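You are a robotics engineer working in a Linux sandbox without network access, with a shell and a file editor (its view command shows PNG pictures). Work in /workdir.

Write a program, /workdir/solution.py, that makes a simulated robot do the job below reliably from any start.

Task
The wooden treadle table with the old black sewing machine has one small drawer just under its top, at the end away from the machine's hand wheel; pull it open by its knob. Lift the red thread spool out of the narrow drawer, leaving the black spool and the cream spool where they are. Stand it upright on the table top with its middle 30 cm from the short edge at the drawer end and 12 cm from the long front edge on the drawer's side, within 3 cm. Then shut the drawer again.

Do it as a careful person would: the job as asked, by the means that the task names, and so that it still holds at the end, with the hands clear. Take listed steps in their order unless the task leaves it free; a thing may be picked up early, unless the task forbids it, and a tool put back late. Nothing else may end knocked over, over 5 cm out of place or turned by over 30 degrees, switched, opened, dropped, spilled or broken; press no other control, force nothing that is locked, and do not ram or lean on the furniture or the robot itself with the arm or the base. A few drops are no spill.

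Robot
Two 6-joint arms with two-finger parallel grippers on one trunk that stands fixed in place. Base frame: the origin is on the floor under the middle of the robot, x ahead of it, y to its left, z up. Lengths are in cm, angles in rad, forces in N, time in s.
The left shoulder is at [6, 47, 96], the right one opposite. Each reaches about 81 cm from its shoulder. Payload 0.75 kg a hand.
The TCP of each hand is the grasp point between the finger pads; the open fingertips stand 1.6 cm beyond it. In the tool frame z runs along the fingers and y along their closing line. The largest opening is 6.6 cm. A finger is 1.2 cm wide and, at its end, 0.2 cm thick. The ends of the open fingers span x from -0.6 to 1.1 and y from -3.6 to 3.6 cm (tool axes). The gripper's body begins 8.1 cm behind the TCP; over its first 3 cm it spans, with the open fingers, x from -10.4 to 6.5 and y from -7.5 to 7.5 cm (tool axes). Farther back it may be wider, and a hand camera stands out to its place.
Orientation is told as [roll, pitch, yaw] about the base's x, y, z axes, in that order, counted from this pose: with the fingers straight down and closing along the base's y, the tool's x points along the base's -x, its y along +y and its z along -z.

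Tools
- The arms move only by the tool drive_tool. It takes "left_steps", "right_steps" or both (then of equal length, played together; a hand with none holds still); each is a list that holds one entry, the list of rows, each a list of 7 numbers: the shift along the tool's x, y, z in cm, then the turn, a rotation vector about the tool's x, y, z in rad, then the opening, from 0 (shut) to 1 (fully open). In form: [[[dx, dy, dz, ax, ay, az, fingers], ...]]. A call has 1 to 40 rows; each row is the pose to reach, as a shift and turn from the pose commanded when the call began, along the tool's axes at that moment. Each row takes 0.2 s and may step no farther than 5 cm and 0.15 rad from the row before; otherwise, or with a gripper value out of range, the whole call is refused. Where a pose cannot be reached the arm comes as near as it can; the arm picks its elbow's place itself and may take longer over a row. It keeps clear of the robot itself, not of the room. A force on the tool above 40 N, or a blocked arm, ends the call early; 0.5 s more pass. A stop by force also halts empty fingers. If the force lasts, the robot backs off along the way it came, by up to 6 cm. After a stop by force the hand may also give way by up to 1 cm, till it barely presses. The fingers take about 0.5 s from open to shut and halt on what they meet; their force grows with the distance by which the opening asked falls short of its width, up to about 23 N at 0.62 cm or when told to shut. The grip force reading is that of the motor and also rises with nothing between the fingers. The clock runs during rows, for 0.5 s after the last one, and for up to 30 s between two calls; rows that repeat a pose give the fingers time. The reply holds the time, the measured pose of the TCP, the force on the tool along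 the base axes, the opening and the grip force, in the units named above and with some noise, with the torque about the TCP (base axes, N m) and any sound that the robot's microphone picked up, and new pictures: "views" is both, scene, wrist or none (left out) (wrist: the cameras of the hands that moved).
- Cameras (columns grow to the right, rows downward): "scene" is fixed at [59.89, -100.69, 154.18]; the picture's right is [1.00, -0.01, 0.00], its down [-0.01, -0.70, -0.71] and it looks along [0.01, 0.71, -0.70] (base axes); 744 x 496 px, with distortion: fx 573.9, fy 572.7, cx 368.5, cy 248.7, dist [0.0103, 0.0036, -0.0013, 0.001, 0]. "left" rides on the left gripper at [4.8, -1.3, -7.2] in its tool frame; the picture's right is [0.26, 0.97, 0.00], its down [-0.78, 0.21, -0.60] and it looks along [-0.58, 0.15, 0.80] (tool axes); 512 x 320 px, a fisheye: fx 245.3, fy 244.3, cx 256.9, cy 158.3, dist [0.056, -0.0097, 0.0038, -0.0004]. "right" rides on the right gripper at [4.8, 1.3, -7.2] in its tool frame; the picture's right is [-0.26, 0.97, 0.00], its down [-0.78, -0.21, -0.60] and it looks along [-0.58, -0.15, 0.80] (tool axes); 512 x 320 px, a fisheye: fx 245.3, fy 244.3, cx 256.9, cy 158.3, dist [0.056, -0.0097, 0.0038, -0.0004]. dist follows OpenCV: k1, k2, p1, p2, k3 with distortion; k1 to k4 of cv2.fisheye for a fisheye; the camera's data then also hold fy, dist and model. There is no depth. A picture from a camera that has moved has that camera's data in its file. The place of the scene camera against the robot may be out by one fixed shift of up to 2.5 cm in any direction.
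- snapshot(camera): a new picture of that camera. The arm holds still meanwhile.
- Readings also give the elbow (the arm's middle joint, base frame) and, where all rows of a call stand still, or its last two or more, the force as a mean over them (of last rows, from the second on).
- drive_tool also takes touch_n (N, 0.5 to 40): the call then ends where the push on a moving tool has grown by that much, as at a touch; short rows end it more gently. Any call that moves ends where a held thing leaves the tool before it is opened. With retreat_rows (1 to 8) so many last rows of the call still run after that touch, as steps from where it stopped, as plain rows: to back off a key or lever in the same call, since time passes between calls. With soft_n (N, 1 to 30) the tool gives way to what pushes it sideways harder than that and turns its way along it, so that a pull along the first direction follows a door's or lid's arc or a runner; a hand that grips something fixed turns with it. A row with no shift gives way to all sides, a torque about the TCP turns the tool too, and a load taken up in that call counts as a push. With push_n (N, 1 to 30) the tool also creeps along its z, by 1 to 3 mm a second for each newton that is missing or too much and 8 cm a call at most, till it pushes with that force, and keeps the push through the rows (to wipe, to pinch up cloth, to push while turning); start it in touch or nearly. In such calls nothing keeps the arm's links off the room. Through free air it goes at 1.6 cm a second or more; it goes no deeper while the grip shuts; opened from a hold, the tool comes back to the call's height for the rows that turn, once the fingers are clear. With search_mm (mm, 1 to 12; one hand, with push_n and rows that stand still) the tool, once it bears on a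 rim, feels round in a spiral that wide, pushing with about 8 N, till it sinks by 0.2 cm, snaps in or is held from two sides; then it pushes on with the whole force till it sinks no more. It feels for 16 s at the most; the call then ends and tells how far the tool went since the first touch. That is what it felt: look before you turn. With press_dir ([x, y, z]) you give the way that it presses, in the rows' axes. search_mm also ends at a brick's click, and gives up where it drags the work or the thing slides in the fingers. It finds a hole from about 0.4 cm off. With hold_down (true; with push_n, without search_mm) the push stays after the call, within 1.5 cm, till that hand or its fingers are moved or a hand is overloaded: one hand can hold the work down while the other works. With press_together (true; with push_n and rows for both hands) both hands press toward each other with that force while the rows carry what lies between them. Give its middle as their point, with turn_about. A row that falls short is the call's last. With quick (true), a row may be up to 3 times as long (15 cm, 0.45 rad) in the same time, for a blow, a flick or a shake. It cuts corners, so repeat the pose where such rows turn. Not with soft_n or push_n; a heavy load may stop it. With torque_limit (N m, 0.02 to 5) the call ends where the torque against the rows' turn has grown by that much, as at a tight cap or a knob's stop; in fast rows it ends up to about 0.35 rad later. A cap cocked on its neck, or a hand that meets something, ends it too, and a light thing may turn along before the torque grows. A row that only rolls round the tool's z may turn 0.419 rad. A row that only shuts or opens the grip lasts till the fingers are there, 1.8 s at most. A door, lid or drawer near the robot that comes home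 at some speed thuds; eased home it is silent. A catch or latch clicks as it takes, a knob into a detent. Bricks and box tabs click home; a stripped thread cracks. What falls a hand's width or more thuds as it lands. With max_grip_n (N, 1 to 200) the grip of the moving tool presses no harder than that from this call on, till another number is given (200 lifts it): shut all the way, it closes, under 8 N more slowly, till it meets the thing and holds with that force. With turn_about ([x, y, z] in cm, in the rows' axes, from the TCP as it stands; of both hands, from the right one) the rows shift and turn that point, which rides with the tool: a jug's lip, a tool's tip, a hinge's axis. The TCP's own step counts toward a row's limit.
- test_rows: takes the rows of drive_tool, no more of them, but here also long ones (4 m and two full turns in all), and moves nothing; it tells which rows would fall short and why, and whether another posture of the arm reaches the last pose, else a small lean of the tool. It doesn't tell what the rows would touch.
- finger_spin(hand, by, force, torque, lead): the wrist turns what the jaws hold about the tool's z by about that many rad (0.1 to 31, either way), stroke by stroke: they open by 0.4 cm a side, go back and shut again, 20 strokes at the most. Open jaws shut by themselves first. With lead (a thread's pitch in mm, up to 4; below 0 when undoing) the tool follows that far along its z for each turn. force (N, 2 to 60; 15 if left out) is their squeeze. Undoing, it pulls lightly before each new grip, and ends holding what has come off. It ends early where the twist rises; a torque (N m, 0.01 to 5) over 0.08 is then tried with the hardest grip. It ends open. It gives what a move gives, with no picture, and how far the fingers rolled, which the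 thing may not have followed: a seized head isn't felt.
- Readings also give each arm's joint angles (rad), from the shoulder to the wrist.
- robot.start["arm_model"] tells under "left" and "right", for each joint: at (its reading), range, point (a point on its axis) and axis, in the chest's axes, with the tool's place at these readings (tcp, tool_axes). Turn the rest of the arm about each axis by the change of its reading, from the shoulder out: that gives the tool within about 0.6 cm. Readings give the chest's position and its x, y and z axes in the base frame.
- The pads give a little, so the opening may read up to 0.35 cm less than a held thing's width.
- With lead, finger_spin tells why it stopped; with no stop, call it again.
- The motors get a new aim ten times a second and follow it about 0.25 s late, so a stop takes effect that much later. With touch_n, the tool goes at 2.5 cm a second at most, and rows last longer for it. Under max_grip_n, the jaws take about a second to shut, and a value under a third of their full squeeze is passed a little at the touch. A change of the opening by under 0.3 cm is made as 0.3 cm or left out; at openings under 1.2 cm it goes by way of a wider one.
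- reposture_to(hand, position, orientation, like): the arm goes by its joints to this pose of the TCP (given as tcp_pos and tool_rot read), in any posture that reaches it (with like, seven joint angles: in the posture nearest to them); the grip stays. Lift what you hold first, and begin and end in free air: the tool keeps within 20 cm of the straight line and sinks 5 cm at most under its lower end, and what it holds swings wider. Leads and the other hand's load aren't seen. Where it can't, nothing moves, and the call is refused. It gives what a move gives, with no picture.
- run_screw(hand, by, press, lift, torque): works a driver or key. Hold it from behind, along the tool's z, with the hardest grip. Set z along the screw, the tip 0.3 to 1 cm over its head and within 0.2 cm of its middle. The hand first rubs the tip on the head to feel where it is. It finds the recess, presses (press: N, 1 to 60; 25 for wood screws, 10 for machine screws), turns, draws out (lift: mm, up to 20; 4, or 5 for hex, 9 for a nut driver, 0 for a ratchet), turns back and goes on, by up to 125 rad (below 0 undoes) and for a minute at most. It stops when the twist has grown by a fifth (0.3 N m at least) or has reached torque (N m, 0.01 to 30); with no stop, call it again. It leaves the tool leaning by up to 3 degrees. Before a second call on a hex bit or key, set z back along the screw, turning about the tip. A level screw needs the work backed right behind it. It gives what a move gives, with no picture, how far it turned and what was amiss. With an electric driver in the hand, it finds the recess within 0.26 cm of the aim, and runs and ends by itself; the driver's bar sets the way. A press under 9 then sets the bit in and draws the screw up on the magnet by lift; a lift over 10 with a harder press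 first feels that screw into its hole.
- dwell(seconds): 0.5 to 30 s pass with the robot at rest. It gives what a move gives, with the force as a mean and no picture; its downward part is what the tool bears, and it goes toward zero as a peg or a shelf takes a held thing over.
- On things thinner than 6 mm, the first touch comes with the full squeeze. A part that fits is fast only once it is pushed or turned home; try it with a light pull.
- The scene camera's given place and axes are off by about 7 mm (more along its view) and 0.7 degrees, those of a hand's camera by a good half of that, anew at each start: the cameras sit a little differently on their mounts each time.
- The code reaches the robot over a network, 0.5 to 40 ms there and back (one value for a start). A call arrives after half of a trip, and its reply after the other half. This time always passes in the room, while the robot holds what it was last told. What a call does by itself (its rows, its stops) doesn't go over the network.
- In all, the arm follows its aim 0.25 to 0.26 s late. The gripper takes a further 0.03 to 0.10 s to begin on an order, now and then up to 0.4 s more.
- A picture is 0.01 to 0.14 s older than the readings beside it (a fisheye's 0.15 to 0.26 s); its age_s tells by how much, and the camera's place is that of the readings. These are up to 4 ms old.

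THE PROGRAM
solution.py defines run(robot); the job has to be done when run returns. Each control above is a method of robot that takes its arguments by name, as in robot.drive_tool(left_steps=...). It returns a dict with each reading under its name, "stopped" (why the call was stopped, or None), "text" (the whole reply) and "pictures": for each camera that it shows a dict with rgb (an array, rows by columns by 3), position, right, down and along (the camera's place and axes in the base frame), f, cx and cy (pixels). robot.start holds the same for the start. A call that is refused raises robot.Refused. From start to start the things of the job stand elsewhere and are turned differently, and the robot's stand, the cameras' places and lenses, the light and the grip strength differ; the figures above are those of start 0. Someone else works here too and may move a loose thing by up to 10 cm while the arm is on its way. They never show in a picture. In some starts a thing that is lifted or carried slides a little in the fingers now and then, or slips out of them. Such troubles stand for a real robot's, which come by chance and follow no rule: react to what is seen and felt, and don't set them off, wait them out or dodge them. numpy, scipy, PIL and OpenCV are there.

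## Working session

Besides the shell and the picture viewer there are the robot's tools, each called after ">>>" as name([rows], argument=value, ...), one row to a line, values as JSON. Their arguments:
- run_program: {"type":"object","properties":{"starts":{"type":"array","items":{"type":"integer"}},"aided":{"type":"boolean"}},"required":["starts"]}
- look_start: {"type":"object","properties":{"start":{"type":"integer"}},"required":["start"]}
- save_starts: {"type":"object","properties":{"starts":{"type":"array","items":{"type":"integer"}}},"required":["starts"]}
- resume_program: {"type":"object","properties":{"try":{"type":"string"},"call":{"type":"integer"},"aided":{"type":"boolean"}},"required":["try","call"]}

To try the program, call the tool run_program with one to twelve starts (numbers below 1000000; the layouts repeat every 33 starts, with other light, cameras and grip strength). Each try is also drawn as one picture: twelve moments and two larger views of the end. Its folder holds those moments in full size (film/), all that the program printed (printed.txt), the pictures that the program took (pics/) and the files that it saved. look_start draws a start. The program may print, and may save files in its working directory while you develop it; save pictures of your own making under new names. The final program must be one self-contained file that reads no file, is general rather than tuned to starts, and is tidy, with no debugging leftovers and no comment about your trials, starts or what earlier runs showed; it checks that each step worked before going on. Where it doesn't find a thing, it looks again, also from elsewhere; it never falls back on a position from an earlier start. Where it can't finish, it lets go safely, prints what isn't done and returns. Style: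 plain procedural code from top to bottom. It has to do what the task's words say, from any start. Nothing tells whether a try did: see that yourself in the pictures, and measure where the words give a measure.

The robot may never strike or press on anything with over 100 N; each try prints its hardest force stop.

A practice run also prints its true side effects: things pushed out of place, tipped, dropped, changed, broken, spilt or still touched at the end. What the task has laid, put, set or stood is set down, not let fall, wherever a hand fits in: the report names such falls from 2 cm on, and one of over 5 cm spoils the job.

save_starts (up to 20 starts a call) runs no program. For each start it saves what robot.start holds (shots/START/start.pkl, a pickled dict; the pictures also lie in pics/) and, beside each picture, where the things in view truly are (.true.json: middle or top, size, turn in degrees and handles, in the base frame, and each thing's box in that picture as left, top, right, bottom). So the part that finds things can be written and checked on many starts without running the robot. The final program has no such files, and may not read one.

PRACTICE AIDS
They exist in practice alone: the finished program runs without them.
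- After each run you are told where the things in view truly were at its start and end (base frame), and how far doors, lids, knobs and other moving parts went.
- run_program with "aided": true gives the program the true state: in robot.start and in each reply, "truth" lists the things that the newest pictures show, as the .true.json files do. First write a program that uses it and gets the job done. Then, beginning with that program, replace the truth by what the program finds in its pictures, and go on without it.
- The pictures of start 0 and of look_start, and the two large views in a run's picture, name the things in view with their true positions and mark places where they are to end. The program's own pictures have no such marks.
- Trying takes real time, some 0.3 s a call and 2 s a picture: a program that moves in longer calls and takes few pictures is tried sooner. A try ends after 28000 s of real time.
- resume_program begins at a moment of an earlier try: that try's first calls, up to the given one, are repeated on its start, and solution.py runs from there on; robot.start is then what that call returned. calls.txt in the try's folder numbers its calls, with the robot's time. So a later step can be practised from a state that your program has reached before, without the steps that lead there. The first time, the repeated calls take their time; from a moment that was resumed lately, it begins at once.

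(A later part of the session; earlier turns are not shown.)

View /workdir/runs/079_start829/film.png

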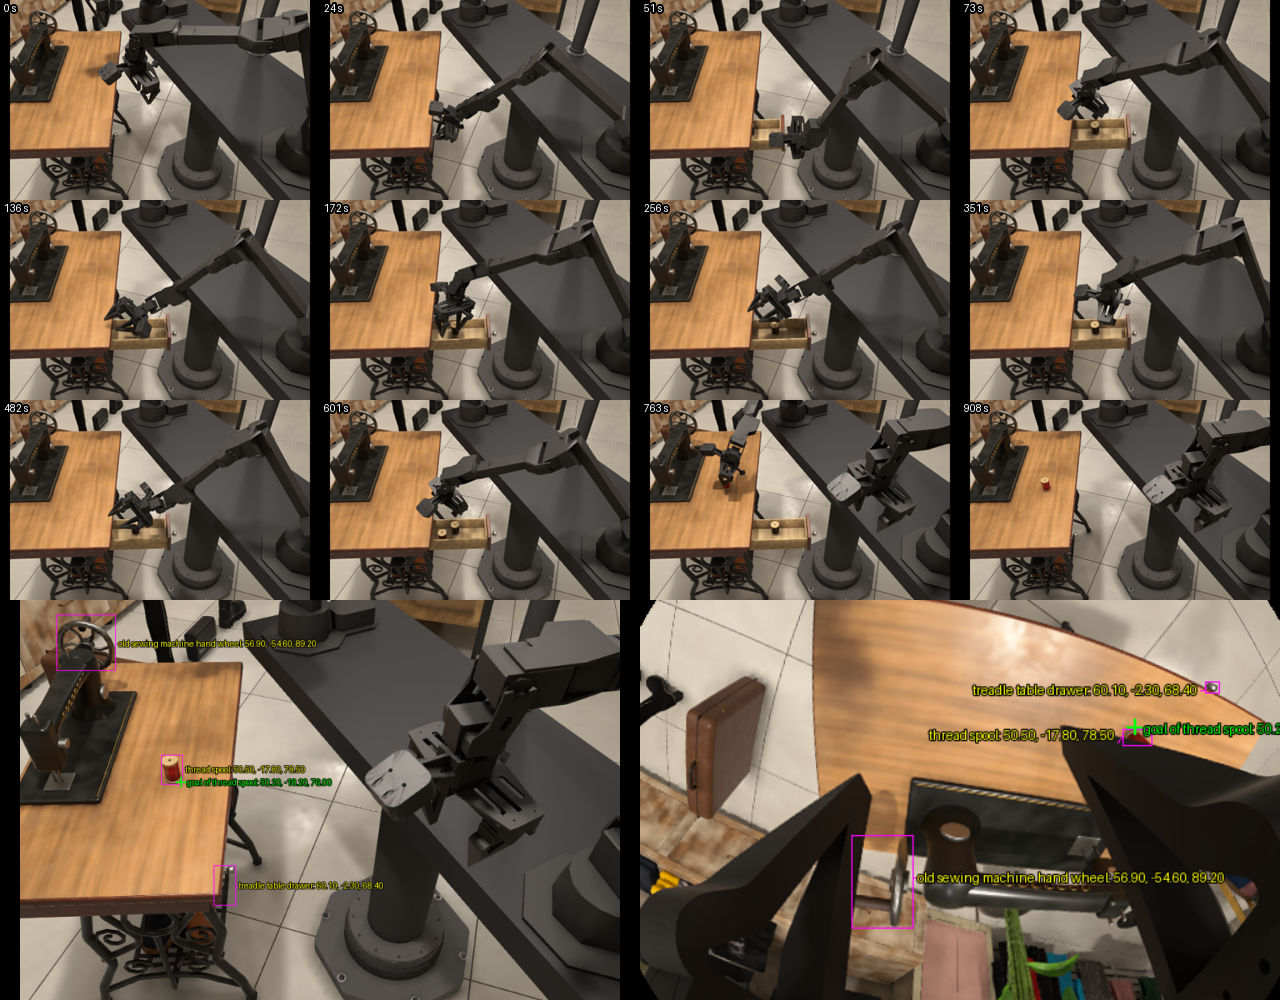

